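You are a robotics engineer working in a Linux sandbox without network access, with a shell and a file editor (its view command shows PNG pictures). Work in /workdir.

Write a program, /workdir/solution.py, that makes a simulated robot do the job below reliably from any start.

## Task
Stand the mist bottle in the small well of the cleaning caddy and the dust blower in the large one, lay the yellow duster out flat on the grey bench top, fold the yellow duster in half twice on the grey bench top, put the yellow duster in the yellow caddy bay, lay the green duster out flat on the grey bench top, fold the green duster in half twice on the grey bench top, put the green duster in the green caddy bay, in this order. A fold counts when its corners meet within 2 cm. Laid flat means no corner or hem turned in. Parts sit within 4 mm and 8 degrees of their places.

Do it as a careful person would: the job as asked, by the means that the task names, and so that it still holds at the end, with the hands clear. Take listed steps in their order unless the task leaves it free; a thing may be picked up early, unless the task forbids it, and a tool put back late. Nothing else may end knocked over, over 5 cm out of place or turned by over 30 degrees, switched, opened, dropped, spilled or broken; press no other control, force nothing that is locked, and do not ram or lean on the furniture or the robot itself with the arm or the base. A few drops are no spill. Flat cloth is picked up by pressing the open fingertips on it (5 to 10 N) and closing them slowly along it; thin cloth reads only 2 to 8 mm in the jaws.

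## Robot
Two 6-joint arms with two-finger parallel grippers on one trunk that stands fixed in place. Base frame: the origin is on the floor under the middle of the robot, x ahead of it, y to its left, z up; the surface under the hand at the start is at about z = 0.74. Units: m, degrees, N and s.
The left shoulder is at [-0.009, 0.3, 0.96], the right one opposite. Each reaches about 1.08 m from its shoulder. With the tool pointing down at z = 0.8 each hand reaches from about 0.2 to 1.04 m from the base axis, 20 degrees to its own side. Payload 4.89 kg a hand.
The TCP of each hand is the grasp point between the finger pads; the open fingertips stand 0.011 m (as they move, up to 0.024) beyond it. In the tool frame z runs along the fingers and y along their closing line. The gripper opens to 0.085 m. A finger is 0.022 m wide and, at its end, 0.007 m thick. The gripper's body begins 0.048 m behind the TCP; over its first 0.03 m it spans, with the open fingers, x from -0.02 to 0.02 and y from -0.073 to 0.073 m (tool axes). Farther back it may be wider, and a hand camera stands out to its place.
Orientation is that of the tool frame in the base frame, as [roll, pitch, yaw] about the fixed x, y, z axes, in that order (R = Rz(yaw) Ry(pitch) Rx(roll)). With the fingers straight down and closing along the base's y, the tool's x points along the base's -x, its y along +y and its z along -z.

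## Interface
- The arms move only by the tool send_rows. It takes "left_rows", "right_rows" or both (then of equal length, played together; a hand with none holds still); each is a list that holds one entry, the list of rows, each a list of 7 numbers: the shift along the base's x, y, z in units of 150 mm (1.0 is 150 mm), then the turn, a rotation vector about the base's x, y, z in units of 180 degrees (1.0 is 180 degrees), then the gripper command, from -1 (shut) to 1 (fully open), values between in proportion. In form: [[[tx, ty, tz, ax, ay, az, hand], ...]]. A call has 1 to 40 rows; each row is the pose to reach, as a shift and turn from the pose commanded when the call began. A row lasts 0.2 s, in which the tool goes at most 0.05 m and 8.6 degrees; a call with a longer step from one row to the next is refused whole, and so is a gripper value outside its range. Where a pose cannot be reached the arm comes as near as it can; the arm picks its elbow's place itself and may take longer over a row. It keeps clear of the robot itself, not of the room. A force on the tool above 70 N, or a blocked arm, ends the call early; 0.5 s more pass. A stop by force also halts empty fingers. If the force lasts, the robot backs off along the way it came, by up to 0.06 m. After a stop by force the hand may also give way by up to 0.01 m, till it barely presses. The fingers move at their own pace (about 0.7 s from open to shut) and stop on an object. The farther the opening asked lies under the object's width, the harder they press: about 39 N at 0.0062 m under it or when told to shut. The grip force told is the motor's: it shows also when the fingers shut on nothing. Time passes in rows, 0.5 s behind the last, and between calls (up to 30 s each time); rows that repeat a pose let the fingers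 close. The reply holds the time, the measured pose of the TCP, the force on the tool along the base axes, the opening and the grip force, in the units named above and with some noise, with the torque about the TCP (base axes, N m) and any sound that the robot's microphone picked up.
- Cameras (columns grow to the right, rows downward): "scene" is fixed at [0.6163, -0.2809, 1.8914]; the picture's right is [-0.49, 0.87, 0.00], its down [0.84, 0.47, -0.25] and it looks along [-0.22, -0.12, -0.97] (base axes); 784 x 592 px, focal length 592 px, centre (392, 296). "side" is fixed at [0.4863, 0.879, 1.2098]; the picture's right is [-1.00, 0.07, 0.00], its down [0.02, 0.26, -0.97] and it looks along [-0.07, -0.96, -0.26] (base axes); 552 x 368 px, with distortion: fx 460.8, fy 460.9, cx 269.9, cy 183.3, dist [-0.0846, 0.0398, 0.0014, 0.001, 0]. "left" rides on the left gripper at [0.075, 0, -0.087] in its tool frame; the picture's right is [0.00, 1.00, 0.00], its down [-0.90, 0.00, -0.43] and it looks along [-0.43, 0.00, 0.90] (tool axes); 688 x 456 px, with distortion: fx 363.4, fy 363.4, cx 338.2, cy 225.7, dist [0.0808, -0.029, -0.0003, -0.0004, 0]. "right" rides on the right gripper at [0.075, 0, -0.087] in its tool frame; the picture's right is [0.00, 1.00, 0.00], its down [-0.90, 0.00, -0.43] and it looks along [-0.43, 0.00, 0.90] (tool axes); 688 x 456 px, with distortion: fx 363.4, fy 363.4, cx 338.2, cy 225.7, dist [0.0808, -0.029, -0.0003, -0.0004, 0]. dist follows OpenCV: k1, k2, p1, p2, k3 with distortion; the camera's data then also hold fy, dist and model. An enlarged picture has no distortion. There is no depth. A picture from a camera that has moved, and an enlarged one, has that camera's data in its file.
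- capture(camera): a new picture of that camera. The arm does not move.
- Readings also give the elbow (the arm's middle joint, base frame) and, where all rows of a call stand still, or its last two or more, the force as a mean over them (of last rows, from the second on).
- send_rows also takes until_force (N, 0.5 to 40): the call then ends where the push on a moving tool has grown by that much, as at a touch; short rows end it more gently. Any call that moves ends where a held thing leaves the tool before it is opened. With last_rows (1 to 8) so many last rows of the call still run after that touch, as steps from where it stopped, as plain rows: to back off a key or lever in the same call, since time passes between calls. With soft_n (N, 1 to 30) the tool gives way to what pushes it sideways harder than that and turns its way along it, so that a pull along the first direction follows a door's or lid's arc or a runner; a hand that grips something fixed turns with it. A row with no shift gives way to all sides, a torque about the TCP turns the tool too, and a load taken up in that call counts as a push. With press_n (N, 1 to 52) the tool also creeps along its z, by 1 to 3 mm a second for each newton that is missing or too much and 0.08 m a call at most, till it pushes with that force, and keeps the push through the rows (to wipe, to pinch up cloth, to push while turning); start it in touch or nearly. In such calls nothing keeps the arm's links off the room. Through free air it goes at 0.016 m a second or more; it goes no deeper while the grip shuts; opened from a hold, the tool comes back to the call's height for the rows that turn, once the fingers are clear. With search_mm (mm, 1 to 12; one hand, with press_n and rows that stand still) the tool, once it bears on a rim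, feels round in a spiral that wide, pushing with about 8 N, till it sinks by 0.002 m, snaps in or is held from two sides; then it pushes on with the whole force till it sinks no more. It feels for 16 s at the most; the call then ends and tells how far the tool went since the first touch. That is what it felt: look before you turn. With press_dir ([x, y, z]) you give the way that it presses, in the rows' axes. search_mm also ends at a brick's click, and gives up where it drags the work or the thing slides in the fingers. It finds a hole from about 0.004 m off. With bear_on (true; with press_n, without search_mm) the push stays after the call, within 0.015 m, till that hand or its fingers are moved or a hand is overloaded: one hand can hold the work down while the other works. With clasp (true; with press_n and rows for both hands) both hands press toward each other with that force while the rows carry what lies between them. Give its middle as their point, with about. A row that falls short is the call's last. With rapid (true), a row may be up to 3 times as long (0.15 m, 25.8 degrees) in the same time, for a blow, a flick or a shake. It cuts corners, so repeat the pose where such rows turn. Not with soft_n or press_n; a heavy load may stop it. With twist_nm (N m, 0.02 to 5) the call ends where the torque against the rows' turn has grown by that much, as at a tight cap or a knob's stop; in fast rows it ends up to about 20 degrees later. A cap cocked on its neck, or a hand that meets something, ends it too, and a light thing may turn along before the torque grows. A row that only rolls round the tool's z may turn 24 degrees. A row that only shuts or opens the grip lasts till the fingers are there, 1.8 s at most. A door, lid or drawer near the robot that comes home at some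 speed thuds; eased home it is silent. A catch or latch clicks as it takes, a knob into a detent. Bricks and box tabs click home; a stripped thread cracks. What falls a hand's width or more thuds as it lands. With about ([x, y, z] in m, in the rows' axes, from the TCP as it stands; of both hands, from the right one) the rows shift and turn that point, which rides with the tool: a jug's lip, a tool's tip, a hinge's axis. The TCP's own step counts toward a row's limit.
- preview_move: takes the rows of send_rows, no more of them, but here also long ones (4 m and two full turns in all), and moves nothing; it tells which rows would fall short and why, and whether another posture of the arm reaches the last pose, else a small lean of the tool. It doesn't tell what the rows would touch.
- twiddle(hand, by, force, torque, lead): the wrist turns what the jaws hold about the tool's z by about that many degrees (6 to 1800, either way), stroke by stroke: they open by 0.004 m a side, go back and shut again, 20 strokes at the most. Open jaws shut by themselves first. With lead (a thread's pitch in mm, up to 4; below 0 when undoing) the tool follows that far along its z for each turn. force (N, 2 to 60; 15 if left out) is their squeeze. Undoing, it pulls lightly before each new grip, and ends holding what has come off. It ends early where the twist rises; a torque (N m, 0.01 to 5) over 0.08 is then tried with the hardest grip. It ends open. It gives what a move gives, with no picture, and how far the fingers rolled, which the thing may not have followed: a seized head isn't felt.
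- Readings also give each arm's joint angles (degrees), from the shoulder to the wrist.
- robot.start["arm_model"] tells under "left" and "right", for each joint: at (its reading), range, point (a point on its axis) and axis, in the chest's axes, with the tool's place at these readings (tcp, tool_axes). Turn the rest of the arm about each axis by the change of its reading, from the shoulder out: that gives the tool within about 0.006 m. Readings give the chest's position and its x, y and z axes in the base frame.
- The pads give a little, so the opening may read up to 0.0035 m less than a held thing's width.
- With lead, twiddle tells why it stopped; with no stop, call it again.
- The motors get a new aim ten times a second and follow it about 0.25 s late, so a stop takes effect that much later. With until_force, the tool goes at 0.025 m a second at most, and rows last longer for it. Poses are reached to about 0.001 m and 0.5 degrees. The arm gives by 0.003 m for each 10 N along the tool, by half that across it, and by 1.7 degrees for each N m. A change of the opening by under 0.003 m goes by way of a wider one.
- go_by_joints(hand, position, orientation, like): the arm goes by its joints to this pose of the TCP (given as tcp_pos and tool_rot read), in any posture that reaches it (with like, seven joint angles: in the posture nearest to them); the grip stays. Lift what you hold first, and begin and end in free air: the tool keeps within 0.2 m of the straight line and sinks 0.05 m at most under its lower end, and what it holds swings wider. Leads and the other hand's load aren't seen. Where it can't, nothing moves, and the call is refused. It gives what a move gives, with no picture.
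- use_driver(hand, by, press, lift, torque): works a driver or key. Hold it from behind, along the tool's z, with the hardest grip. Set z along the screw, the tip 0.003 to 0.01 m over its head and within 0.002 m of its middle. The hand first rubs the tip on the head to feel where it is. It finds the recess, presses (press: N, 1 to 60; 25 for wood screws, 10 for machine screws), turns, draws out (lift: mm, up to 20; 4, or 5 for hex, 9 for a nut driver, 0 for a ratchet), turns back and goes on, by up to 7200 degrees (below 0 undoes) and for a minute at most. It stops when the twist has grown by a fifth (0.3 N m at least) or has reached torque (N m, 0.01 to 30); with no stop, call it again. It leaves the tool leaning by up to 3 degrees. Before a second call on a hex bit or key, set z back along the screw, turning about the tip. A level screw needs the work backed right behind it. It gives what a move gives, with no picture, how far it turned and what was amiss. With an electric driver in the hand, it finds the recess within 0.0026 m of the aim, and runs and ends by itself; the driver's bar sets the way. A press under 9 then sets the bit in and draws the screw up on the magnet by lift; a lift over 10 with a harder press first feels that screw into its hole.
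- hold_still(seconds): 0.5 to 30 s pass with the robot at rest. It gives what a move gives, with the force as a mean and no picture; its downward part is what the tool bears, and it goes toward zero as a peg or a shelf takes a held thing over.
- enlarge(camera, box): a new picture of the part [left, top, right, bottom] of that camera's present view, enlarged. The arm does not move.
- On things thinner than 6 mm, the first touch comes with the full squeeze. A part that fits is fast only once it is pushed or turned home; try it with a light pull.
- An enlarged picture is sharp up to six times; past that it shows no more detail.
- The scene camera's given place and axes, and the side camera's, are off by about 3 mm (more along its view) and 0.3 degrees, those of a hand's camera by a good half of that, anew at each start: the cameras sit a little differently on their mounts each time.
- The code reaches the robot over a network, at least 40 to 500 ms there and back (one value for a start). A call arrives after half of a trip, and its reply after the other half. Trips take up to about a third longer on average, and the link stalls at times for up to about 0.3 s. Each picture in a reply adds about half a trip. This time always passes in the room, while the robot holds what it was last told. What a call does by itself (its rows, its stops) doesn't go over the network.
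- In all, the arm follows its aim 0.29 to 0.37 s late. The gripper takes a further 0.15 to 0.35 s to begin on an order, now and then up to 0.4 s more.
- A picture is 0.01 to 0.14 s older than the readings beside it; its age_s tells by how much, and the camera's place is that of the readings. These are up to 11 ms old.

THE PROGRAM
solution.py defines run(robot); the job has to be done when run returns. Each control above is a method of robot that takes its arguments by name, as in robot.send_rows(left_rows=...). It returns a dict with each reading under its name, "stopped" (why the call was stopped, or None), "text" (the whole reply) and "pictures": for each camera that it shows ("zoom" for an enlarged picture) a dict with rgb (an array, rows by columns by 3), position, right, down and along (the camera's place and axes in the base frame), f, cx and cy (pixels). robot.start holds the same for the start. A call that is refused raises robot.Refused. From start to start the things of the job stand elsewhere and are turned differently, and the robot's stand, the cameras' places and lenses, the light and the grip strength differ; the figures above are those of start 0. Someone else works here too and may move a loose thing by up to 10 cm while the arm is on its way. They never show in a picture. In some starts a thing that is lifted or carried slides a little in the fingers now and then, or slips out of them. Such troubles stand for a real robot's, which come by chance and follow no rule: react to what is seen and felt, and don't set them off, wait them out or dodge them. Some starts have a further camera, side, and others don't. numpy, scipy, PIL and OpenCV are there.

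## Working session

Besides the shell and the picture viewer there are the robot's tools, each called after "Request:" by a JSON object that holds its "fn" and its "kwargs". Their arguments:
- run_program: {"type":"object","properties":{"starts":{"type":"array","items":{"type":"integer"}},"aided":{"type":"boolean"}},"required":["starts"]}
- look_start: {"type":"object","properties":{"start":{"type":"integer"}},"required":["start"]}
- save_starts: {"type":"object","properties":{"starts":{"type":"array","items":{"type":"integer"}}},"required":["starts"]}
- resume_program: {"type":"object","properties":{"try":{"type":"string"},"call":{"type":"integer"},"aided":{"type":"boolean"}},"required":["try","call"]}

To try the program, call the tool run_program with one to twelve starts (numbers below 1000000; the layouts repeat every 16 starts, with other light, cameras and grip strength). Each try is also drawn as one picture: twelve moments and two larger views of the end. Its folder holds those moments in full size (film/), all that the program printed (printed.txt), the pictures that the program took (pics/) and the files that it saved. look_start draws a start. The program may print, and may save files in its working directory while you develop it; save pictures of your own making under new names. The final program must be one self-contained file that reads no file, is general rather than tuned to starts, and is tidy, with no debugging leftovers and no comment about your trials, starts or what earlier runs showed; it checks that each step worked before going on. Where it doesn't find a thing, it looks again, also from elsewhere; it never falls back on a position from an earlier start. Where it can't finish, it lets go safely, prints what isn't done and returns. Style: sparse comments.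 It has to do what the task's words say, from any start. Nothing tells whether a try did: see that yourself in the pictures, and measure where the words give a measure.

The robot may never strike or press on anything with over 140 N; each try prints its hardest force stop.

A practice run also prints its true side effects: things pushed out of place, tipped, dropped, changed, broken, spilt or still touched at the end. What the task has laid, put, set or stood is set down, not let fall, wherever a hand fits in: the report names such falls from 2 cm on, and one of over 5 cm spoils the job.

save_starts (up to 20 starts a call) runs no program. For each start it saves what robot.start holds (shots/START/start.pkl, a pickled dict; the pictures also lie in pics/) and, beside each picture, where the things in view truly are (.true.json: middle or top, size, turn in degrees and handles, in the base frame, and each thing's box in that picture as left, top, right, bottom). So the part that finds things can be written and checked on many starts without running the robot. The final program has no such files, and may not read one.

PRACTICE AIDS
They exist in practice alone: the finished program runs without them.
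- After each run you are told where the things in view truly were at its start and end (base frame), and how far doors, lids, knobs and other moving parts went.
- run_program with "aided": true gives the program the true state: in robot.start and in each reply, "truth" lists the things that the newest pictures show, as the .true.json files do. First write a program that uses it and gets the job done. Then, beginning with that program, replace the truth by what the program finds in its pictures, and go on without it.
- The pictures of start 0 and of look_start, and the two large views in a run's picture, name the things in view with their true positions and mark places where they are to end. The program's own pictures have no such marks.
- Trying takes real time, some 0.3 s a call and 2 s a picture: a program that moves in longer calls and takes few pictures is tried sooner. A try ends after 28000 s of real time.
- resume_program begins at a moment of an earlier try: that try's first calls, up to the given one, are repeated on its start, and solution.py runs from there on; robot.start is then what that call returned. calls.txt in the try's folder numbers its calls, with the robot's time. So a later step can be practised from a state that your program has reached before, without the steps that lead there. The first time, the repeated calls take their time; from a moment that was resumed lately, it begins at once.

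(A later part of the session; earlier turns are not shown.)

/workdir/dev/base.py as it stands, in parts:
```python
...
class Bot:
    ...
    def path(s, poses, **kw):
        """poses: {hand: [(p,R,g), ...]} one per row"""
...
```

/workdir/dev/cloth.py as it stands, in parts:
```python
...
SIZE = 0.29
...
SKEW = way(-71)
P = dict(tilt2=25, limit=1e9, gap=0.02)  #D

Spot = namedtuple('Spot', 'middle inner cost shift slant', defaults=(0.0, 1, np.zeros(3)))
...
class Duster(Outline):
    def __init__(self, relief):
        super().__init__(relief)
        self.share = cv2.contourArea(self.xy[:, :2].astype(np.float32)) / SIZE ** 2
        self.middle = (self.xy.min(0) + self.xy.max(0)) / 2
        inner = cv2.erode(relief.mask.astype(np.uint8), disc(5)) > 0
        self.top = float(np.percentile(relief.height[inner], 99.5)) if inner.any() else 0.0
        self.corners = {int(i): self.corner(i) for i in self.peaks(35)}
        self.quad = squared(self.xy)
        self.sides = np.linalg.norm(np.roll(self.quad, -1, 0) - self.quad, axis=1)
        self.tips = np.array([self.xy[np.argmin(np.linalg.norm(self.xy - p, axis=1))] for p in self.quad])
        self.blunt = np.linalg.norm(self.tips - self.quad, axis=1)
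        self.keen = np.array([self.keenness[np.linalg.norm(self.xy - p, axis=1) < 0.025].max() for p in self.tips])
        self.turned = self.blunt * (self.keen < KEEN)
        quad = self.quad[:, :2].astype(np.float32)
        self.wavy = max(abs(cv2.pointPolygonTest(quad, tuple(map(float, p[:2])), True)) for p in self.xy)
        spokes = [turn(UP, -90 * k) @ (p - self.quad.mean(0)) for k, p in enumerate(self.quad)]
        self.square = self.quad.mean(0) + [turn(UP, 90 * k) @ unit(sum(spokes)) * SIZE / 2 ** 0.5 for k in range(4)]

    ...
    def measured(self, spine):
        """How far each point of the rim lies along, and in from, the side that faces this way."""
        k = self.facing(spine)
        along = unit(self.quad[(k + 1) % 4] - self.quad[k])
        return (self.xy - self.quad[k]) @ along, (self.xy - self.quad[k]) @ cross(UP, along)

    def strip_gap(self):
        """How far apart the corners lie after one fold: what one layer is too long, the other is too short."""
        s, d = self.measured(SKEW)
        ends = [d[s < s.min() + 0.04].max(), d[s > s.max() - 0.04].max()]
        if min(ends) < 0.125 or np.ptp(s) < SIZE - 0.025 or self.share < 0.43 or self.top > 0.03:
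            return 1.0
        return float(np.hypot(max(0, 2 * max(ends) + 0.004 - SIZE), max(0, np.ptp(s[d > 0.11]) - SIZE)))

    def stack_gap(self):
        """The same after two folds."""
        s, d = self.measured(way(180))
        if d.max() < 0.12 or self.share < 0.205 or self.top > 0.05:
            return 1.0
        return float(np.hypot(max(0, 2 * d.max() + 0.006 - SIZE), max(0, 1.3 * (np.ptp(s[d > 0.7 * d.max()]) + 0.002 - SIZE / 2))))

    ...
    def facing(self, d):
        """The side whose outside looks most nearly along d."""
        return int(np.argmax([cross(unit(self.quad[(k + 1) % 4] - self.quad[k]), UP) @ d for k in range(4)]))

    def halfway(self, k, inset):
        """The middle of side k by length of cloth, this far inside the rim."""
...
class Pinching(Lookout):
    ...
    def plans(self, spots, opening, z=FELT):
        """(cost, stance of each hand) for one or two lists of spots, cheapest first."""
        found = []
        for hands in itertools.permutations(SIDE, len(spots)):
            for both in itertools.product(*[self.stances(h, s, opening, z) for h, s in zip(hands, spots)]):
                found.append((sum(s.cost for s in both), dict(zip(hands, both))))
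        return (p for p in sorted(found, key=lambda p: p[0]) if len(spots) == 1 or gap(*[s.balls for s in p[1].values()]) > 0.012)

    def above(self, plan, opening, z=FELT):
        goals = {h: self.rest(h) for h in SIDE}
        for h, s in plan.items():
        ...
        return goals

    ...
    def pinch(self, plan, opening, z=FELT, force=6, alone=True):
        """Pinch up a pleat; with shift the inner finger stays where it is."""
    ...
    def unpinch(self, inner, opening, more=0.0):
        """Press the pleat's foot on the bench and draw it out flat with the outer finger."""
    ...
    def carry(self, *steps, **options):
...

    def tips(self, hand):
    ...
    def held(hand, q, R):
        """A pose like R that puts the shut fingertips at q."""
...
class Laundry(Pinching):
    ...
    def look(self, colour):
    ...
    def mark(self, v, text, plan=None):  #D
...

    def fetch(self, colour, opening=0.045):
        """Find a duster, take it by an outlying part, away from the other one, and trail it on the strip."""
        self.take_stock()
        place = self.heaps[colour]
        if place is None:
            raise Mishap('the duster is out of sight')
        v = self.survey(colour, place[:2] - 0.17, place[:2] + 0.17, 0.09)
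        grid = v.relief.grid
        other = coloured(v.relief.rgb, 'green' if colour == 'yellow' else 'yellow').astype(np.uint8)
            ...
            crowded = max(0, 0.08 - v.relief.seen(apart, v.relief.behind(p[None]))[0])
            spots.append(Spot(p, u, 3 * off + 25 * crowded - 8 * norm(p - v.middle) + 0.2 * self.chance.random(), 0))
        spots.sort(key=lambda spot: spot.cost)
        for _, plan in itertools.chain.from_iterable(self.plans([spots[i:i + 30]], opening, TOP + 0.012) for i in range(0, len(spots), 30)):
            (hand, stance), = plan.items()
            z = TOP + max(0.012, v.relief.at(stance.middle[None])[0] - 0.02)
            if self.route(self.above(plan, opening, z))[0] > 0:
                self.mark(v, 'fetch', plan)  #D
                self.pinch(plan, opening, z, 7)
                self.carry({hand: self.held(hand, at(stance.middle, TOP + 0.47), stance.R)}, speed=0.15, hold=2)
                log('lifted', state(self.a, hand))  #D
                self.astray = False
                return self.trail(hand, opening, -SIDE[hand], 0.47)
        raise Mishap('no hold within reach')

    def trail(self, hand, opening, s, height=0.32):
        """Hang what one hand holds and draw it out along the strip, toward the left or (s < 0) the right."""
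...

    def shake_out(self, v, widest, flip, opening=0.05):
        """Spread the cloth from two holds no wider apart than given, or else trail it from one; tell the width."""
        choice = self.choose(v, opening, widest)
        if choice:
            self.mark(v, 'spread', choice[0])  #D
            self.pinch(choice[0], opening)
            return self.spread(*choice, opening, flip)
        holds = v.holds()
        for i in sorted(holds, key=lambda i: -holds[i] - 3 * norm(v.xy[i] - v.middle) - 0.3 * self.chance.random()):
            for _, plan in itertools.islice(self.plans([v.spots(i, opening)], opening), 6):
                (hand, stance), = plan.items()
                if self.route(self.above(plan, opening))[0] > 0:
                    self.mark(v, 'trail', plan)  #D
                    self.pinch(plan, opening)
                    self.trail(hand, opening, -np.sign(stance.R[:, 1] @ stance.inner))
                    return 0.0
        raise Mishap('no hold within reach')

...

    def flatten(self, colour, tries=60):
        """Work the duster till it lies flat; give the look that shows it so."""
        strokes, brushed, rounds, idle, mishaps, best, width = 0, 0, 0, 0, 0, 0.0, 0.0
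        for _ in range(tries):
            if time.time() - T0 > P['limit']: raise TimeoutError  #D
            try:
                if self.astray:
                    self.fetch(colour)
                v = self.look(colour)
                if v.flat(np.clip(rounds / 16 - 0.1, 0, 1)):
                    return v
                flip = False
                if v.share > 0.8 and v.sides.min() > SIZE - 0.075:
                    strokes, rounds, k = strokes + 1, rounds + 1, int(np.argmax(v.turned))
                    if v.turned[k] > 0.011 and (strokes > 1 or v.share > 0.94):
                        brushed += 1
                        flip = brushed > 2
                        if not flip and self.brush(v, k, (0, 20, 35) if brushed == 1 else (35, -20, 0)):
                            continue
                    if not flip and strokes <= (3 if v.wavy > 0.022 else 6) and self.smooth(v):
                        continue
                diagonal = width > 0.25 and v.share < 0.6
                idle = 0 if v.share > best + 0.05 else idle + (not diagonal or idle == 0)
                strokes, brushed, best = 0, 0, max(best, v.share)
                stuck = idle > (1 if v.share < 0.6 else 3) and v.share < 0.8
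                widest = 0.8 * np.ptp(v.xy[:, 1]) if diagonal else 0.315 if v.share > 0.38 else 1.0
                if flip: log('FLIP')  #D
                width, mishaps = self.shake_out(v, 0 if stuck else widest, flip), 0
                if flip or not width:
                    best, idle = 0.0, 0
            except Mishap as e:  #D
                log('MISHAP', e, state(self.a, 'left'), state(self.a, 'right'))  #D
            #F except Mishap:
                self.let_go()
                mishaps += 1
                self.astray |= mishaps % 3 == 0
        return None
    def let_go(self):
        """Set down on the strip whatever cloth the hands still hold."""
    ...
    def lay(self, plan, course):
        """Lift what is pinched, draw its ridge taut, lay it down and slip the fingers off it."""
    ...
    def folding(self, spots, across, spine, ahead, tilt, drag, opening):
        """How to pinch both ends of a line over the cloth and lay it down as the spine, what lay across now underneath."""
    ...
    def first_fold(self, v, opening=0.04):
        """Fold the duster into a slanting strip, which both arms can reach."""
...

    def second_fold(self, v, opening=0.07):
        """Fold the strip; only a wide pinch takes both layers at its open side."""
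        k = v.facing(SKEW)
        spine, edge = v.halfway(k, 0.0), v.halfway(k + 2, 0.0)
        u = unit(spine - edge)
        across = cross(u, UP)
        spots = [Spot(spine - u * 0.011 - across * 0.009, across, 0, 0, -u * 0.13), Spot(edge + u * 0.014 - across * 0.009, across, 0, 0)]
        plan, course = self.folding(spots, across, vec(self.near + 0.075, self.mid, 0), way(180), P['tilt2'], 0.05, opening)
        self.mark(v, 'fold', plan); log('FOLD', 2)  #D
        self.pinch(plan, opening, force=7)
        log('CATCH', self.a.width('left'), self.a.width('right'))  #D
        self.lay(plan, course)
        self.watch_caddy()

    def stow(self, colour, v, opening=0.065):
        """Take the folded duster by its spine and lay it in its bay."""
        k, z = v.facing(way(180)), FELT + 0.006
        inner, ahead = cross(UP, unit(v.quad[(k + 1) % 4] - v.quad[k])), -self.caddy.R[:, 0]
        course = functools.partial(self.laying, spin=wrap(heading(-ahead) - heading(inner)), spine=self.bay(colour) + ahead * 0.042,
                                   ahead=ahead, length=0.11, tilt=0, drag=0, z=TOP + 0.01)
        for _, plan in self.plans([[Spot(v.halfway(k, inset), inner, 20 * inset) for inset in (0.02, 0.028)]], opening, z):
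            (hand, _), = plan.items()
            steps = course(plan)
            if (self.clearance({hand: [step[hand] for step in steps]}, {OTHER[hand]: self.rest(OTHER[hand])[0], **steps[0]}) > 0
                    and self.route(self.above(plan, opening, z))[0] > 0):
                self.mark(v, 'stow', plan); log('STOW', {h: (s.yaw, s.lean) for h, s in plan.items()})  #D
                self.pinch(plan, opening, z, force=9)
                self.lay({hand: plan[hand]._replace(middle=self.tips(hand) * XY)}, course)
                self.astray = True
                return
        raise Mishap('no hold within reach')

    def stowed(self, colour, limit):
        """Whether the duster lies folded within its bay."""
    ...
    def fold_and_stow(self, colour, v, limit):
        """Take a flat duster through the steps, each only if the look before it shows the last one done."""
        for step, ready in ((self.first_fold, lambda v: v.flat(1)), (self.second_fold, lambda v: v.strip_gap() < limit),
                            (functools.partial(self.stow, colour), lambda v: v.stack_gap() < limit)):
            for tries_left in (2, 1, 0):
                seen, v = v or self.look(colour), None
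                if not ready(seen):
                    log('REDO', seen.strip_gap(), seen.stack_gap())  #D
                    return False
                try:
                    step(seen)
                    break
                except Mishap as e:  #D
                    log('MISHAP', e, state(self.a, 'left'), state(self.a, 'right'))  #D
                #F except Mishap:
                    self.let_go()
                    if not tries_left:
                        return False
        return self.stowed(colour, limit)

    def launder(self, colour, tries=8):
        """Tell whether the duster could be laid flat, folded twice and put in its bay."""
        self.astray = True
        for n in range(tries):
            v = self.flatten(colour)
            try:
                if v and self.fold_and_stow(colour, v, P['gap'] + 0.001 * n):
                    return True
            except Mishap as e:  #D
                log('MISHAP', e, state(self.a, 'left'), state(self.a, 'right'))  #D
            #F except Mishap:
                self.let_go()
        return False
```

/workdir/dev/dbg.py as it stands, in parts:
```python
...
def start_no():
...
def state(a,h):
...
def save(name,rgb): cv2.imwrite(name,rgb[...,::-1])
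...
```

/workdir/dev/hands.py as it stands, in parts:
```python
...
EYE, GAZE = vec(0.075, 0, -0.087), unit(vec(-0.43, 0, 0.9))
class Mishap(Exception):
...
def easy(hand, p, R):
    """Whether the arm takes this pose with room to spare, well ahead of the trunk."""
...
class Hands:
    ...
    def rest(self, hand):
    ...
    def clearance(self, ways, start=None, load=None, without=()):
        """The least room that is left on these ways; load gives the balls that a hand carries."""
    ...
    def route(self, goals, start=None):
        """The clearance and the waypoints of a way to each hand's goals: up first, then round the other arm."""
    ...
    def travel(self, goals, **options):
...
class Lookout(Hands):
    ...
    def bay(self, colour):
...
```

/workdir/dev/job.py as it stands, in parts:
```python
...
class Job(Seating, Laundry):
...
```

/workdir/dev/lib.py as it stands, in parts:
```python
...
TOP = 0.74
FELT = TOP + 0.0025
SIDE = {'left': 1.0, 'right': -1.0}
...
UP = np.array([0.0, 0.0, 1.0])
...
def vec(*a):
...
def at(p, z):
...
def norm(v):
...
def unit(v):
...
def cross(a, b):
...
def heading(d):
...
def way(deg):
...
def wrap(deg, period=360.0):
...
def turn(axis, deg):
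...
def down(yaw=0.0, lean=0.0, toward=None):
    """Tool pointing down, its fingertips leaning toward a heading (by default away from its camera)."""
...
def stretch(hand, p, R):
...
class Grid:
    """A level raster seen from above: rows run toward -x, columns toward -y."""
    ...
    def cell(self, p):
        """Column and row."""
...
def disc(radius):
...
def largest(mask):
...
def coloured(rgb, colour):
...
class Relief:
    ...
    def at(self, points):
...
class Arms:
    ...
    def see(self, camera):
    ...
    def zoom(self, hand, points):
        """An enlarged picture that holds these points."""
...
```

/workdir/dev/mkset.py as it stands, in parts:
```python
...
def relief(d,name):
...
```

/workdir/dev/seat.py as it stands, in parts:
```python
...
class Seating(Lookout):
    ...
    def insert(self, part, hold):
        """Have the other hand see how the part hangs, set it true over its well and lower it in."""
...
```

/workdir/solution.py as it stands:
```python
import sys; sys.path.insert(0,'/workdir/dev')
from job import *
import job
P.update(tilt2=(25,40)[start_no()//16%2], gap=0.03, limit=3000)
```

View /tmp/m.png

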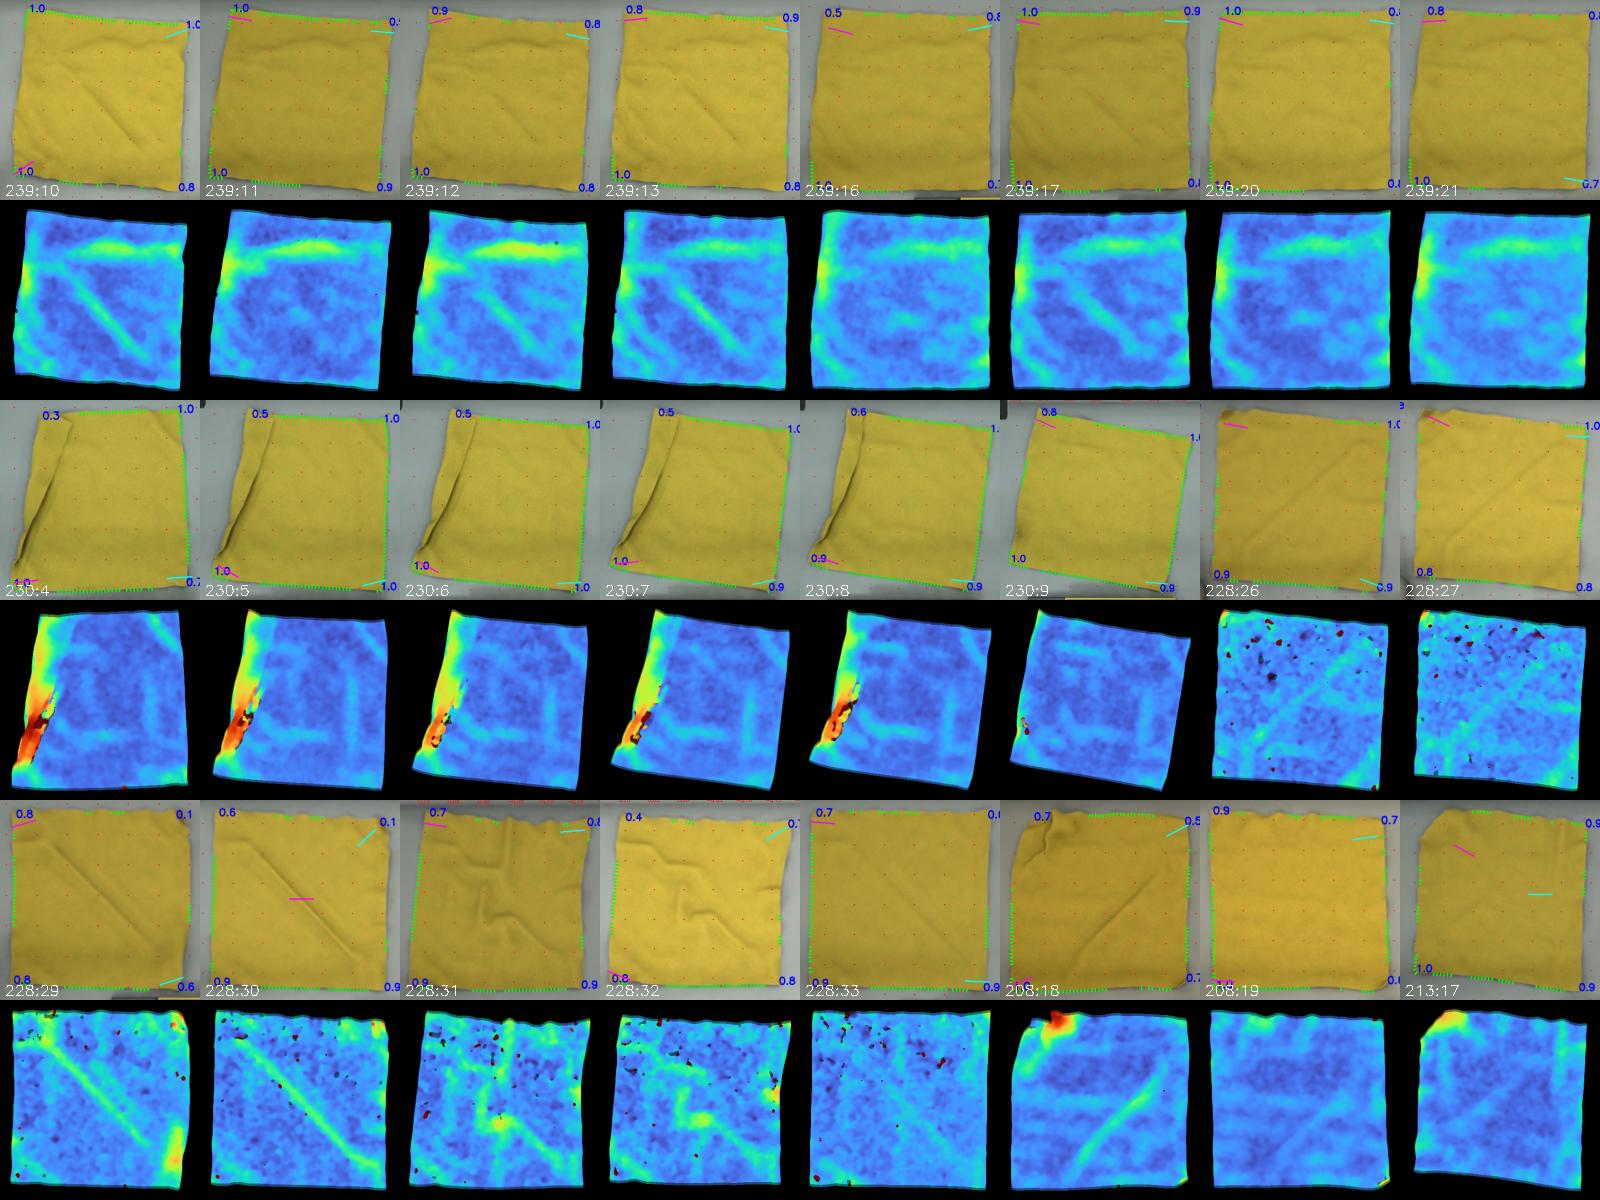

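```bash
cd /workdir; cp dev/cloth.py dev/cloth_024.py; cat dev/fake.py; cat dev/story.py; python3 - <<'E'
import re
s=open('/workdir/dev/cloth.py').read()
s=s.replace("""        self.top = float(np.percentile(relief.height[inner], 99.5)) if inner.any() else 0.0
""","""        self.top = cv2.medianBlur(np.clip(relief.height * inner * 2000, 0, 255).astype(np.uint8), 25).max() / 2000
""")
s=s.replace("""        s, d = self.measured(way(180))
        if d.max() < 0.12""","""        s, d = self.measured(way(0))
        if d.max() < 0.12""")
a=s.index("    def second_fold(self"); b=s.index("    def stow(self")
s=s[:a]+'''    def trailing_end(self, colour):
        """The left and right corners of the end that lies on the bench behind the hands, and how blunt they are."""
        grid = Grid((self.near + 0.005, self.mid - 0.14), (self.tips('left')[0] - 0.045, self.mid + 0.14), 0.001)
        points, corners, blunt = grid.points(0), [], []
        ims = []  #D
        for hand in SIDE:
            flat = self.a.see(hand).flat(grid, TOP + 0.005)
            mask = largest(cv2.morphologyEx(coloured(flat, colour).astype(np.uint8), cv2.MORPH_OPEN, disc(1)))
            corners.append(points[mask][np.argmax(points[mask] @ way(135 * SIDE[hand]))] if mask.any() else np.zeros(3))
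            blunt.append(np.sum(np.linalg.norm(points[mask] - corners[-1], axis=1) < 0.02) / (np.pi * 20 ** 2))
            ims.append(flat.copy()); cv2.circle(ims[-1], tuple(map(int, grid.cell(corners[-1]))), 3, (255, 0, 0))  #D
        save(self.name.replace('L', 'E') + f'_{NOW[0]:.0f}.png', np.vstack(ims))  #D
        return np.array(corners, float), max(blunt)

    def second_fold(self, colour, v, opening=0.05, inset=0.016):
        """Hang the strip by its near end, trail the other end out under it, and lay the held end back on that."""
        k = v.facing(turn(UP, -90) @ SKEW)
        corner, along = v.quad[k], unit(v.quad[(k + 1) % 4] - v.quad[k])
        inner, width = cross(UP, along), v.sides[k]
        slant = turn(UP, -P['slant']) @ inner
        spots = [[Spot(corner + along * s + inner * inset + u * opening / 2, u)] for s, u in ((0.014, slant), (width - 0.014, inner))]
        length, x = SIZE - inset - opening, self.near + 0.055
        end, spin = vec(x, self.mid + width / 2, 0), -heading(inner)

        def over(plan, place, spin, ahead=0.0, z=0.0):
            """Poses that bring the held end's open corner over a place, or so far ahead of it."""
            return {h: self.held(h, place + turn(UP, spin) @ (s.middle + s.inner * opening / 2 - corner) + vec(ahead, 0, TOP + z),
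                                 turn(UP, spin) @ s.R) for h, s in plan.items()}

        def course(plan):
            way_out = ((-0.03, length + 0.03), (-0.005, length - 0.008), (0.155, length - 0.15), (0.115, 0.06))
            return [over(plan, corner, 0, 0, 0.05)] + [over(plan, end, spin, ahead - inset - opening, z) for ahead, z in way_out]

        for _, plan in itertools.islice(self.plans(spots, opening), 40):
            steps = course(plan) + [over(plan, end, spin, -opening / 2, 0.008)]
            if (abs(wrap(plan['left'].yaw + spin)) < 150 and max(abs(R[2, 1]) for _, R, _ in steps[-1].values()) < 0.02
                    and self.clearance({h: [s[h] for s in steps] for h in plan}, steps[0]) > 0 and self.route(self.above(plan, opening))[0] > 0):
                break
        else:
            raise Mishap('the fold is out of reach')
        self.mark(v, 'fold', plan); log('FOLD', 2, {h: (s.yaw, s.lean) for h, s in plan.items()}, P['slant'], P['force'])  #D
        self.pinch(plan, opening, force=P['force'])
        log('CATCH', self.a.width('left'), self.a.width('right'))  #D
        self.carry(steps[0], speed=0.1)
        for _ in range(3):
            self.carry(steps[1], speed=0.15, hold=3)
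            self.carry(*steps[2:5], speed=0.1, hold=2)
            seen, blunt = self.trailing_end(colour)
            log('ENDSEEN', (seen - [end, end - vec(0, width, 0)])[:, :2] * 1000, blunt, state(self.a, 'left'), state(self.a, 'right'))  #D
            if np.abs(seen - [end, end - vec(0, width, 0)]).max() < 0.025 and blunt < 0.4:
                break
        else:
            seen = np.array([end, end - vec(0, width, 0)])
        spin += wrap(heading(seen[0] - seen[1]) - 90)
        self.carry(over(plan, seen[0], spin, 0.012, 0.025), over(plan, seen[0], spin, 0.003, 0.012), speed=0.08)
        self.unpinch({h: turn(UP, spin) @ s.inner for h, s in plan.items()}, opening, 0.004)

'''+s[b:]
s=s.replace("""        k, z = v.facing(way(180)), FELT + 0.006
        inner, ahead = cross(UP, unit(v.quad[(k + 1) % 4] - v.quad[k])), -self.caddy.R[:, 0]
""","""        k, z = v.facing(way(0)), FELT + 0.006
        inner, ahead = cross(UP, unit(v.quad[(k + 1) % 4] - v.quad[k])), self.caddy.R[:, 0]
""")
s=s.replace("(self.second_fold, lambda v: v.strip_gap() < limit)","(functools.partial(self.second_fold, colour), lambda v: v.strip_gap() < limit)")
s=s.replace("P = dict(tilt2=25, limit=1e9, gap=0.02)","P = dict(slant=0, force=9, limit=1e9, gap=0.02)")
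# light pinches on layered cloth
s=s.replace('''    def shake_out(self, v, widest, flip, opening=0.05):
        """Spread the cloth from two holds no wider apart than given, or else trail it from one; tell the width."""
        choice''','''    def shake_out(self, v, widest, flip, opening, force):
        """Spread the cloth from two holds no wider apart than given, or else trail it from one; tell the width."""
        choice''')
s=s.replace("""            self.pinch(choice[0], opening)
""","""            self.pinch(choice[0], opening, force=force)
""")
s=s.replace("""                    self.pinch(plan, opening)
                    self.trail(""","""                    self.pinch(plan, opening, force=force)
                    self.trail(""")
s=s.replace("""    def flatten(self, colour, tries=60):""","""    def flatten(self, colour, folded, tries=60):""")
s=s.replace("""                stuck = idle > (1 if v.share < 0.6 else 3) and v.share < 0.8
""","""                folded &= v.share < 0.52 and best < v.share + 0.05
                stuck = idle > (1 if v.share < 0.6 else 3) and v.share < 0.8 or folded and v.share < 0.3
""")
s=s.replace("""                width, mishaps = self.shake_out(v, 0 if stuck else widest, flip), 0
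""","""                light = (folded or idle > 0 and v.share < 0.52) and not mishaps
                if light: log('LIGHT', P['light'])  #D
                width, mishaps = self.shake_out(v, 0 if stuck else widest, flip, *(P['light'] if light else (0.05, 6))), 0
                folded &= v.wavy < 0.025
""")
s=s.replace("v = self.flatten(colour)\n","v = self.flatten(colour, n > 0)\n")
s=s.replace("P = dict(slant=0,","P = dict(light=(0.032, 3.5), slant=0,")
open('/workdir/dev/cloth.py','w').write(s)
E
```

```text
"""Kinematic stand-in for smoke tests: python3 dev/fake.py layout"""
import sys,os,pickle,json,glob,runpy,copy
sys.path.insert(0,'/workdir/dev'); os.environ['FAKE']='1'
from lib import *
L=int(sys.argv[1]); d=f'/tmp/fake/000_start{L}'; os.system(f'rm -rf {d}; mkdir -p {d}'); os.chdir(d)
class Refused(Exception): pass
class Fake:
    Refused=Refused
    def __init__(s):
        s.start=pickle.load(open(f'/workdir/shots/{L%16}/start.pkl','rb')); T={}
        for f in glob.glob(f'/workdir/shots/{L%16}/pics/*.true.json'):
            for t in json.load(open(f))['things']: T[t['name']]=t
        s.start['truth']=list(T.values()); s.cx,s.cy=T['grey bench top']['top'][:2]; s.mid=min(0,T['grey bench top']['top'][1]+0.23)
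        s.p={h:np.array(s.start[h+'_tcp_pos']) for h in SIDE}; s.R={h:Rot.from_euler('xyz',s.start[h+'_tool_rot'],degrees=True).as_matrix() for h in SIDE}
        s.start['pictures']={k:v for k,v in s.start['pictures'].items()}
        s.w={h:0.085 for h in SIDE}; s.t=0; s.k=0; s.rng=np.random.default_rng(L)
        s.tex=blur(s.rng.normal(size=(1500,1500)).astype(np.float32),1.2)*0.15+1; s.tex=np.maximum(s.tex,0.5)
    def reply(s,**kw):
        r={'stopped':None,'text':'','time_s':s.t,'pictures':{}}
        for h in SIDE:
            r.update({h+'_tcp_pos':s.p[h].round(4).tolist(),h+'_tool_rot':Rot.from_matrix(s.R[h]).as_euler('xyz',degrees=True).round(1).tolist(),h+'_force':[0,0,0],h+'_moment':[0,0,0],h+'_grip_width':max(s.w[h],0.0034),h+'_finger_force':40*(s.w[h]<0.003)})
        return {**r,**kw}
    def send_rows(s,left_rows=None,right_rows=None,**kw):
        json.dumps([left_rows,right_rows,kw]); n=set()
        for h,rows in (('left',left_rows),('right',right_rows)):
            if not rows: continue
            rows=np.array(rows[0]); n.add(len(rows)); assert 1<=len(rows)<=40 and np.abs(rows[:,6]).max()<=1
            full=np.vstack([np.zeros(7),rows]); k=3 if kw.get('rapid') else 1
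            assert np.linalg.norm(np.diff(full[:,:3],axis=0),axis=1).max()*0.15<=0.0501*k,'step'
            rs=Rot.from_rotvec(full[:,3:6]*np.pi); assert np.degrees((rs[1:]*rs[:-1].inv()).magnitude()).max()<=8.61*k,'turn'
            if kw.get('until_force'): rows=rows[:max(1,len(rows)//6)]
            for r in rows:
                p=s.p[h]+r[:3]*0.15; R=Rot.from_rotvec(r[3:6]*np.pi).as_matrix()@s.R[h]; sp,ro=stretch(h,p,R)
                if sp>0.82 or abs(ro)>175: print('  far',h,p.round(3),round(sp,3),round(ro)); break
            r=rows[-1]; s.p[h]=s.p[h]+r[:3]*0.15; s.R[h]=Rot.from_rotvec(r[3:6]*np.pi).as_matrix()@s.R[h]; s.w[h]=(r[6]+1)*0.0425
        assert len(n)==1; s.t+=0.7+0.2*n.pop()
        g=gap(*[body(h,s.p[h],s.R[h],s.w[h]) for h in SIDE])
        if g<0: print('  arms close',g,s.p)
        if kw.get('press_n'): s.k+=1
        return s.reply()
    def hold_still(s,seconds): s.t+=seconds; return s.reply()
    def pic(s,c,box=None):
        if c not in SIDE: return s.start['pictures'][c]
        R=s.R[c]; d=dict(position=s.p[c]+R@vec(.075,0,-.087),right=R@vec(0,1,0),down=R@unit(vec(-.9,0,-.43)),along=R@unit(vec(-.43,0,.9)),f=363.4,cx=338.2,cy=225.7,rgb=None)
        if box:
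            k=688/(box[2]-box[0]); d.update(f=363.4*k,cx=(338.2-box[0])*k,cy=(225.7-box[1])*k)
        uv=np.stack(np.meshgrid(np.arange(688.),np.arange(456.)),-1); P=Picture(d).onto(uv,0.743)
        rng=np.random.default_rng(L*100+s.k); q=np.array([[-1,-1],[1,-1],[1,1],[-1,1]])*0.145
        q=q*(1-rng.random((4,1))*rng.choice([0.03,0.15,0.3,0.7]))+vec(s.cx+0.21,-0.02)
        log=open('log.txt').read() if os.path.exists('log.txt') else ''; log=log[log.rfind('STEP'):]; green=log.startswith('STEP green'); log=log[max(0,log.rfind('REDO')):]
        if log.count('tilt ')==1: q=np.array([[-1,-.5],[1,-.5],[1,.5],[-1,.5]])@turn(UP,-19)[:2,:2]*0.145+vec(s.cx+0.2,s.mid)
        if log.count('tilt ')>=2: q=np.array([[-1,-1],[1,-1],[1,1],[-1,1]])*0.0725+vec(s.cx+0.15,s.mid)
        if 'trail' not in log: q=np.array([way(x)[:2] for x in range(0,360,30)])*0.08+next(t['centre'][:2] for t in s.start['truth'] if t['name']==('green' if green else 'yellow')+' duster')
        if 'STOW' in log: q=np.array([[-1,-1],[1,-1],[1,1],[-1,1]])*0.07+vec(s.cx-0.16+(-0.0965 if green else 0.0965),s.cy+0.035)
        cell=lambda p:(np.asarray(p)[...,:2]+vec(0,1))*750
        m=np.zeros((1500,1500),np.uint8); cv2.fillPoly(m,[cell(q).astype(np.int32)],1)
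        u=cell(P).astype(np.float32); T=cv2.remap(s.tex*m,u[...,0],u[...,1],1)[...,None]
        d['rgb']=np.clip(np.where(T>0.4,T*(vec(60,150,80) if green else vec(190,160,40)),150),0,255).astype(np.uint8); return d
    def capture(s,camera): return s.reply(pictures={camera:s.pic(camera)})
    def enlarge(s,camera,box): json.dumps(box); return s.reply(pictures={'zoom':s.pic(camera,box)})
import job,hands
S=[Picture(d).balanced() for d in pickle.load(open(f'/workdir/dev/data/O{L%16}.pkl','rb'))]
_ov=hands.Lookout.overview
hands.Lookout.overview=lambda s:(_ov(s),S)[1]; hands.Lookout.check_caddy=lambda s,p:0
_ts=hands.Lookout.take_stock
def ts(s):
    _ts(s)
    for part in job.PARTS: s.place_part(part,[job.Pose(s.well(part),np.eye(3))])
hands.Lookout.take_stock=ts; job.Seating.seat=lambda s,p:True
f=Fake(); runpy.run_path('/workdir/solution.py')['run'](f); print('ok',L,round(f.t))
import sys,glob,re
run=sys.argv[1]
for d in sorted(glob.glob(f'/workdir/runs/{run}_start*'),key=lambda d:int(re.findall(r'\d+',d)[-1])):
    if len(sys.argv)>2 and d.split('start')[-1] not in sys.argv[2].split(','): continue
    out=[]
    for l in open(d+'/log.txt'):
        w=l.split()
        if len(w)<2 or l[0]!='[': continue
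        last=w[0]
        if w[1]=='look': 
            g=min(map(float,w[-2:])) if 'gaps' in w else 1
            if out and out[-1].startswith(('FOLD1','C')) and g<1: g=float(w[-2 if out[-1]=='FOLD1' else -1]); out.append(f"[{w[2][1:]}:{float(w[5]):.2f} g{g*1000:.0f}]")
            else: out.append(f"[{w[2][1:]}:{float(w[5]):.2f}]")
        elif w[1]=='taut': out.append(f"{float(w[2])*100:.0f}{'+' if w[8]=='True' else '-'}")
        elif w[1]=='kind' and w[2]!='A': out[-1]+=w[2]
        elif w[1]=='drawn': out.append('d')
        elif w[1] in('brush','bare','FLIP','STOW'): out.append(w[1])
        elif w[1]=='CURE': out.append(f'cure{w[2]}{float(w[4]):.0f}')
        elif w[1]=='TRY': out.append(f'v{w[2]}:{float(w[4])*1000:.1f}')
        elif w[1]=='CATCH': out.append(f'C{float(w[2])*1000:.1f}/{float(w[3])*1000:.1f}')
        elif w[1]=='INBAY': out.append(f'BAY{float(w[2])*1000:.0f}/{float(w[3])*1e4:.0f}')
        elif w[1] in('END','REDO','searched','shift'): out.append(w[1]+(w[2] if w[1]=='END' else ''))
        elif w[1]=='plan': out.append('p')
        elif w[1]=='in': out.append('i')
        elif w[1]=='MISHAP': out.append('M('+' '.join(w[2:7])[:22]+')')
        elif w[1] in('tilt','TRIAL','AGAIN','TIGHT','CRASH','cannot','trail','FOLD','STEP'): out.append(w[1]+(w[2] if w[1] in('tilt','STEP','FOLD') else ''))
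    print(d.split('start')[-1],last,' '.join(out).replace('trail','T'))
```

```bash
cd /workdir; python3 - <<'E'
s=open('/workdir/dev/cloth.py').read()
s=s.replace("""            if (abs(wrap(plan['left'].yaw + spin)) < 150 and max(abs(R[2, 1]) for _, R, _ in steps[-1].values()) < 0.02
""","""            if (all(-160 < stretch(h, p, R)[1] < 168 and abs(R[2, 1]) < 0.02 for h, (p, R, _) in steps[-1].items())
""")
s=s.replace("""                folded &= v.share < 0.52 and best < v.share + 0.05
""","")
s=s.replace("""                light = (folded or idle > 0 and v.share < 0.52) and not mishaps
""","""                light = (v.share < 0.3 or v.share < 0.52 and (folded or idle > 0)) and not mishaps
""")
s=s.replace("""                folded &= v.wavy < 0.025
""","""                folded = False
""")
s=s.replace("""    def fetch(self, colour, opening=0.045):""","""    def fetch(self, colour, opening, force):""")
s=s.replace("self.pinch(plan, opening, z, 7)","self.pinch(plan, opening, z, force)")
s=s.replace("""                    self.fetch(colour)
""","""                    self.fetch(colour, *(P['light'] if folded and not mishaps else (0.045, 7)))
                    folded = False
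""")
open('/workdir/dev/cloth.py','w').write(s)
s=open('/workdir/dev/story.py').read()
s=s.replace("elif w[1]=='drawn'","elif w[1]=='LIGHT': out.append('l')\n        elif w[1]=='ENDSEEN': out.append('E'+w[2].replace('[','').replace(']','')[:0]+','.join(str(round(float(x))) for x in re.findall(r'-?[\\d.]+',w[2]))+f'b{float(w[3]):.2f}')\n        elif w[1]=='drawn'")
open('/workdir/dev/story.py','w').write(s)
s=open('/workdir/dev/fake.py').read()
s=s.replace("if log.count('tilt ')==1:","if log.count('FOLD ')==1:").replace("if log.count('tilt ')>=2: q=np.array([[-1,-1],[1,-1],[1,1],[-1,1]])*0.0725+vec(s.cx+0.15,s.mid)","if log.count('FOLD ')>=2: q=np.array([[-1,-1],[1,-1],[1,1],[-1,1]])*0.0725+vec(s.cx+0.035+0.055+0.0725,s.mid)")
open('/workdir/dev/fake.py','w').write(s)
E
cat > solution.py <<'E'
import sys; sys.path.insert(0,'/workdir/dev')
from job import *
def shot(a,h,name,c,half):
    p=a.zoom(h,[c+vec(x,y,0)*half for x in(-1,1) for y in(-1,1)]); save(name+'.png',p.rgb); pickle.dump(p.data,open(name+'.pkl','wb'))
def aim(target,dist,yaw,pitch):
    R=down(yaw,pitch-25.5)
    return target-R@GAZE*dist-R@EYE,R,1.0
def close(w,name,c,yaws=(-90,-70,-110,-50),half=0.05):
    for pitch,yaw in itertools.product((40,30,20),yaws):
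        goal={'left':[aim(c,0.3,yaw,pitch)],'right':w.rest('right')}
        if easy('left',*goal['left'][0][:2]) and w.route(goal)[0]>0:
            w.travel(goal,hold=2); return shot(w.a,'left',f'{name}{w.n:02d}',c,half)
    log('noview')
def mid_fold(self,v,opening=0.042):
    k = v.facing(SKEW)
    spine, edge = v.halfway(k, 0.0), v.halfway(k + 2, 0.0)
    u = unit(spine - edge); across = cross(u, UP)
    spots = [Spot(spine - u * 0.013 - across * 0.004, across, 0, 0, -u * 0.13), Spot(edge + u * 0.014 - across * 0.004, across, 0, 0, u*0.01)]
    plan, course = self.folding(spots, across, vec(self.near + 0.075, self.mid, 0), way(180), 25, 0.05, opening)
    self.mark(v, 'fold', plan); log('FOLD', 'M')
    self.pinch(plan, opening, force=22); log('CATCH', self.a.width('left'), self.a.width('right'))
    self.lay(plan, course)
@guarded
def run(robot):
    w=Job(Arms(robot)); S=start_no(); colour='yellow'; P['limit']=1750; log('STEP',colour); fake=os.environ.get('FAKE')
    for n in range(1 if fake else 9):
        if time.time()-T0>P['limit']-300: return
        P['light']=[(0.032,3.5),(0.038,2.5),(0.028,6)][(S+n)%3]
        v=w.flatten(colour,n>0)
        if not v: return
        try:
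            w.first_fold(v); v=w.look(colour)
            if v.strip_gap()>0.035: log('REDO'); continue
            var=(S+2*n)%5
            if var==4:
                mid_fold(w,v); v=w.look(colour); close(w,'F',at(v.quad[v.facing(way(90))],TOP)); continue
            P.update(slant=(0,25)[var%2],force=(7,14)[var//2])
            w.second_fold(colour,v); v=w.look(colour); close(w,'F',at(v.quad[v.facing(way(180))],TOP)+vec(0.02,-0.015,0))
            if v.stack_gap()<0.04:
                w.stow(colour,v); w.stowed(colour,0.02)
                close(w,'G',w.bay(colour)+vec(-0.05,0.05,0),(-30,-10,-50,-70))
        except Mishap as e: log('MISHAP',e); w.let_go()
E
for L in 12 13 15; do python3 dev/fake.py $L 2>&1 | tail -8; grep -E "FOLD|END|MISHAP|STOW|noview|TIGHT|INBAY" /tmp/fake/000_start$L/log.txt | cut -c1-250; done
```

```text
ok 12 166
[70|24|c40] FOLD 1
[99|26|c55] FOLD 2 {left:(-70.74 0) right:(109.3 16)} 0 14
[118|26|c65] ENDSEEN [[4.004,0.008],[4.004,-1.008]] 0.2897 left [0.801, 0.059, 0.8237] [-180.0, -0.0, 90.0] F[0, 0, 0] w=0.0034 ff=40 right [0.801, -0.0655, 0.8228] [-180.0, 16.0, -90.0] F[0, 0, 0] w=0.0034 ff=40
[135|29|c76] STOW {left:(-89.59 0)}
[163|30|c92] INBAY 0 0 [0.002,0.]
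ok 13 203
[103|26|c58] FOLD 1
[133|28|c73] FOLD 2 {left:(-96.01 0) right:(109 24)} 25 14
[152|28|c83] ENDSEEN [[3.379,4.225],[3.379,2.775]] 0.2809 left [0.8472, -0.0138, 0.8237] [-180.0, 0.0, 65.0] F[0, 0, 0] w=0.0034 ff=40 right [0.8518, -0.1198, 0.8216] [180.0, 24.0, -90.0] F[0, 0, 0] w=0.0034 ff=40
[170|30|c94] STOW {right:(89.97 0)}
[199|31|c110] INBAY 0 0 [0.,0.002]
ok 15 258
[154|26|c90] FOLD 1
[185|28|c105] FOLD 2 {left:(-71.29 0) right:(108.7 16)} 0 7
[204|28|c115] ENDSEEN [[3.006,0.369],[2.006,-1.369]] 0.2793 left [0.8514, 0.0587, 0.8237] [-180.0, 0.0, 90.0] F[0, 0, 0] w=0.0034 ff=40 right [0.8514, -0.0652, 0.8228] [-180.0, 16.0, -90.0] F[0, 0, 0] w=0.0034 ff=40
[221|30|c126] STOW {left:(89.91 0)}
[254|31|c142] INBAY 0 0 [0.001,-0.001]
```

```bash
cd /workdir; cat solution.py; wc -l dev/*.py; ls runs | tail -15
```

```text
import sys; sys.path.insert(0,'/workdir/dev')
from job import *
def shot(a,h,name,c,half):
    p=a.zoom(h,[c+vec(x,y,0)*half for x in(-1,1) for y in(-1,1)]); save(name+'.png',p.rgb); pickle.dump(p.data,open(name+'.pkl','wb'))
def aim(target,dist,yaw,pitch):
    R=down(yaw,pitch-25.5)
    return target-R@GAZE*dist-R@EYE,R,1.0
def close(w,name,c,yaws=(-90,-70,-110,-50),half=0.05):
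    for pitch,yaw in itertools.product((40,30,20),yaws):
        goal={'left':[aim(c,0.3,yaw,pitch)],'right':w.rest('right')}
        if easy('left',*goal['left'][0][:2]) and w.route(goal)[0]>0:
            w.travel(goal,hold=2); return shot(w.a,'left',f'{name}{w.n:02d}',c,half)
    log('noview')
def mid_fold(self,v,opening=0.042):
    k = v.facing(SKEW)
    spine, edge = v.halfway(k, 0.0), v.halfway(k + 2, 0.0)
    u = unit(spine - edge); across = cross(u, UP)
    spots = [Spot(spine - u * 0.013 - across * 0.004, across, 0, 0, -u * 0.13), Spot(edge + u * 0.014 - across * 0.004, across, 0, 0, u*0.01)]
    plan, course = self.folding(spots, across, vec(self.near + 0.075, self.mid, 0), way(180), 25, 0.05, opening)
    self.mark(v, 'fold', plan); log('FOLD', 'M')
    self.pinch(plan, opening, force=22); log('CATCH', self.a.width('left'), self.a.width('right'))
    self.lay(plan, course)
@guarded
def run(robot):
    w=Job(Arms(robot)); S=start_no(); colour='yellow'; P['limit']=1750; log('STEP',colour); fake=os.environ.get('FAKE')
    for n in range(1 if fake else 9):
        if time.time()-T0>P['limit']-300: return
        P['light']=[(0.032,3.5),(0.038,2.5),(0.028,6)][(S+n)%3]
        v=w.flatten(colour,n>0)
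        if not v: return
        try:
            w.first_fold(v); v=w.look(colour)
            if v.strip_gap()>0.035: log('REDO'); continue
            var=(S+2*n)%5
            if var==4:
                mid_fold(w,v); v=w.look(colour); close(w,'F',at(v.quad[v.facing(way(90))],TOP)); continue
            P.update(slant=(0,25)[var%2],force=(7,14)[var//2])
            w.second_fold(colour,v); v=w.look(colour); close(w,'F',at(v.quad[v.facing(way(180))],TOP)+vec(0.02,-0.015,0))
            if v.stack_gap()<0.04:
                w.stow(colour,v); w.stowed(colour,0.02)
                close(w,'G',w.bay(colour)+vec(-0.05,0.05,0),(-30,-10,-50,-70))
        except Mishap as e: log('MISHAP',e); w.let_go()
   281 dev/base.py
   726 dev/cloth.py
   540 dev/cloth_015.py
   626 dev/cloth_018.py
   672 dev/cloth_020.py
   679 dev/cloth_024.py
   370 dev/cloth_old.py
    15 dev/corn.py
    46 dev/corner_t.py
    83 dev/dbg.py
    70 dev/fake.py
   180 dev/hands.py
   172 dev/hands_023.py
    34 dev/job.py
   471 dev/lib.py
   392 dev/lib_015.py
   401 dev/lib_018.py
   408 dev/lib_020.py
   448 dev/lib_022.py
   460 dev/lib_023.py
    33 dev/mkset.py
    17 dev/montage.py
    13 dev/ol_t.py
    13 dev/pick.py
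    12 dev/plan_t.py
    17 dev/pol_t.py
   243 dev/seat.py
   205 dev/seat_023.py
    21 dev/seq.py
    14 dev/sharp_t.py
    12 dev/show.py
   251 dev/sight.py
   237 dev/sight_022.py
   249 dev/sight_023.py
     6 dev/stereo_t.py
    29 dev/story.py
    14 dev/top.py
  8460 total
023_start195
023_start204
023_start207
024_start208
024_start211
024_start213
024_start218
024_start220
024_start223
024_start227
024_start228
024_start230
024_start235
024_start237
024_start239
```

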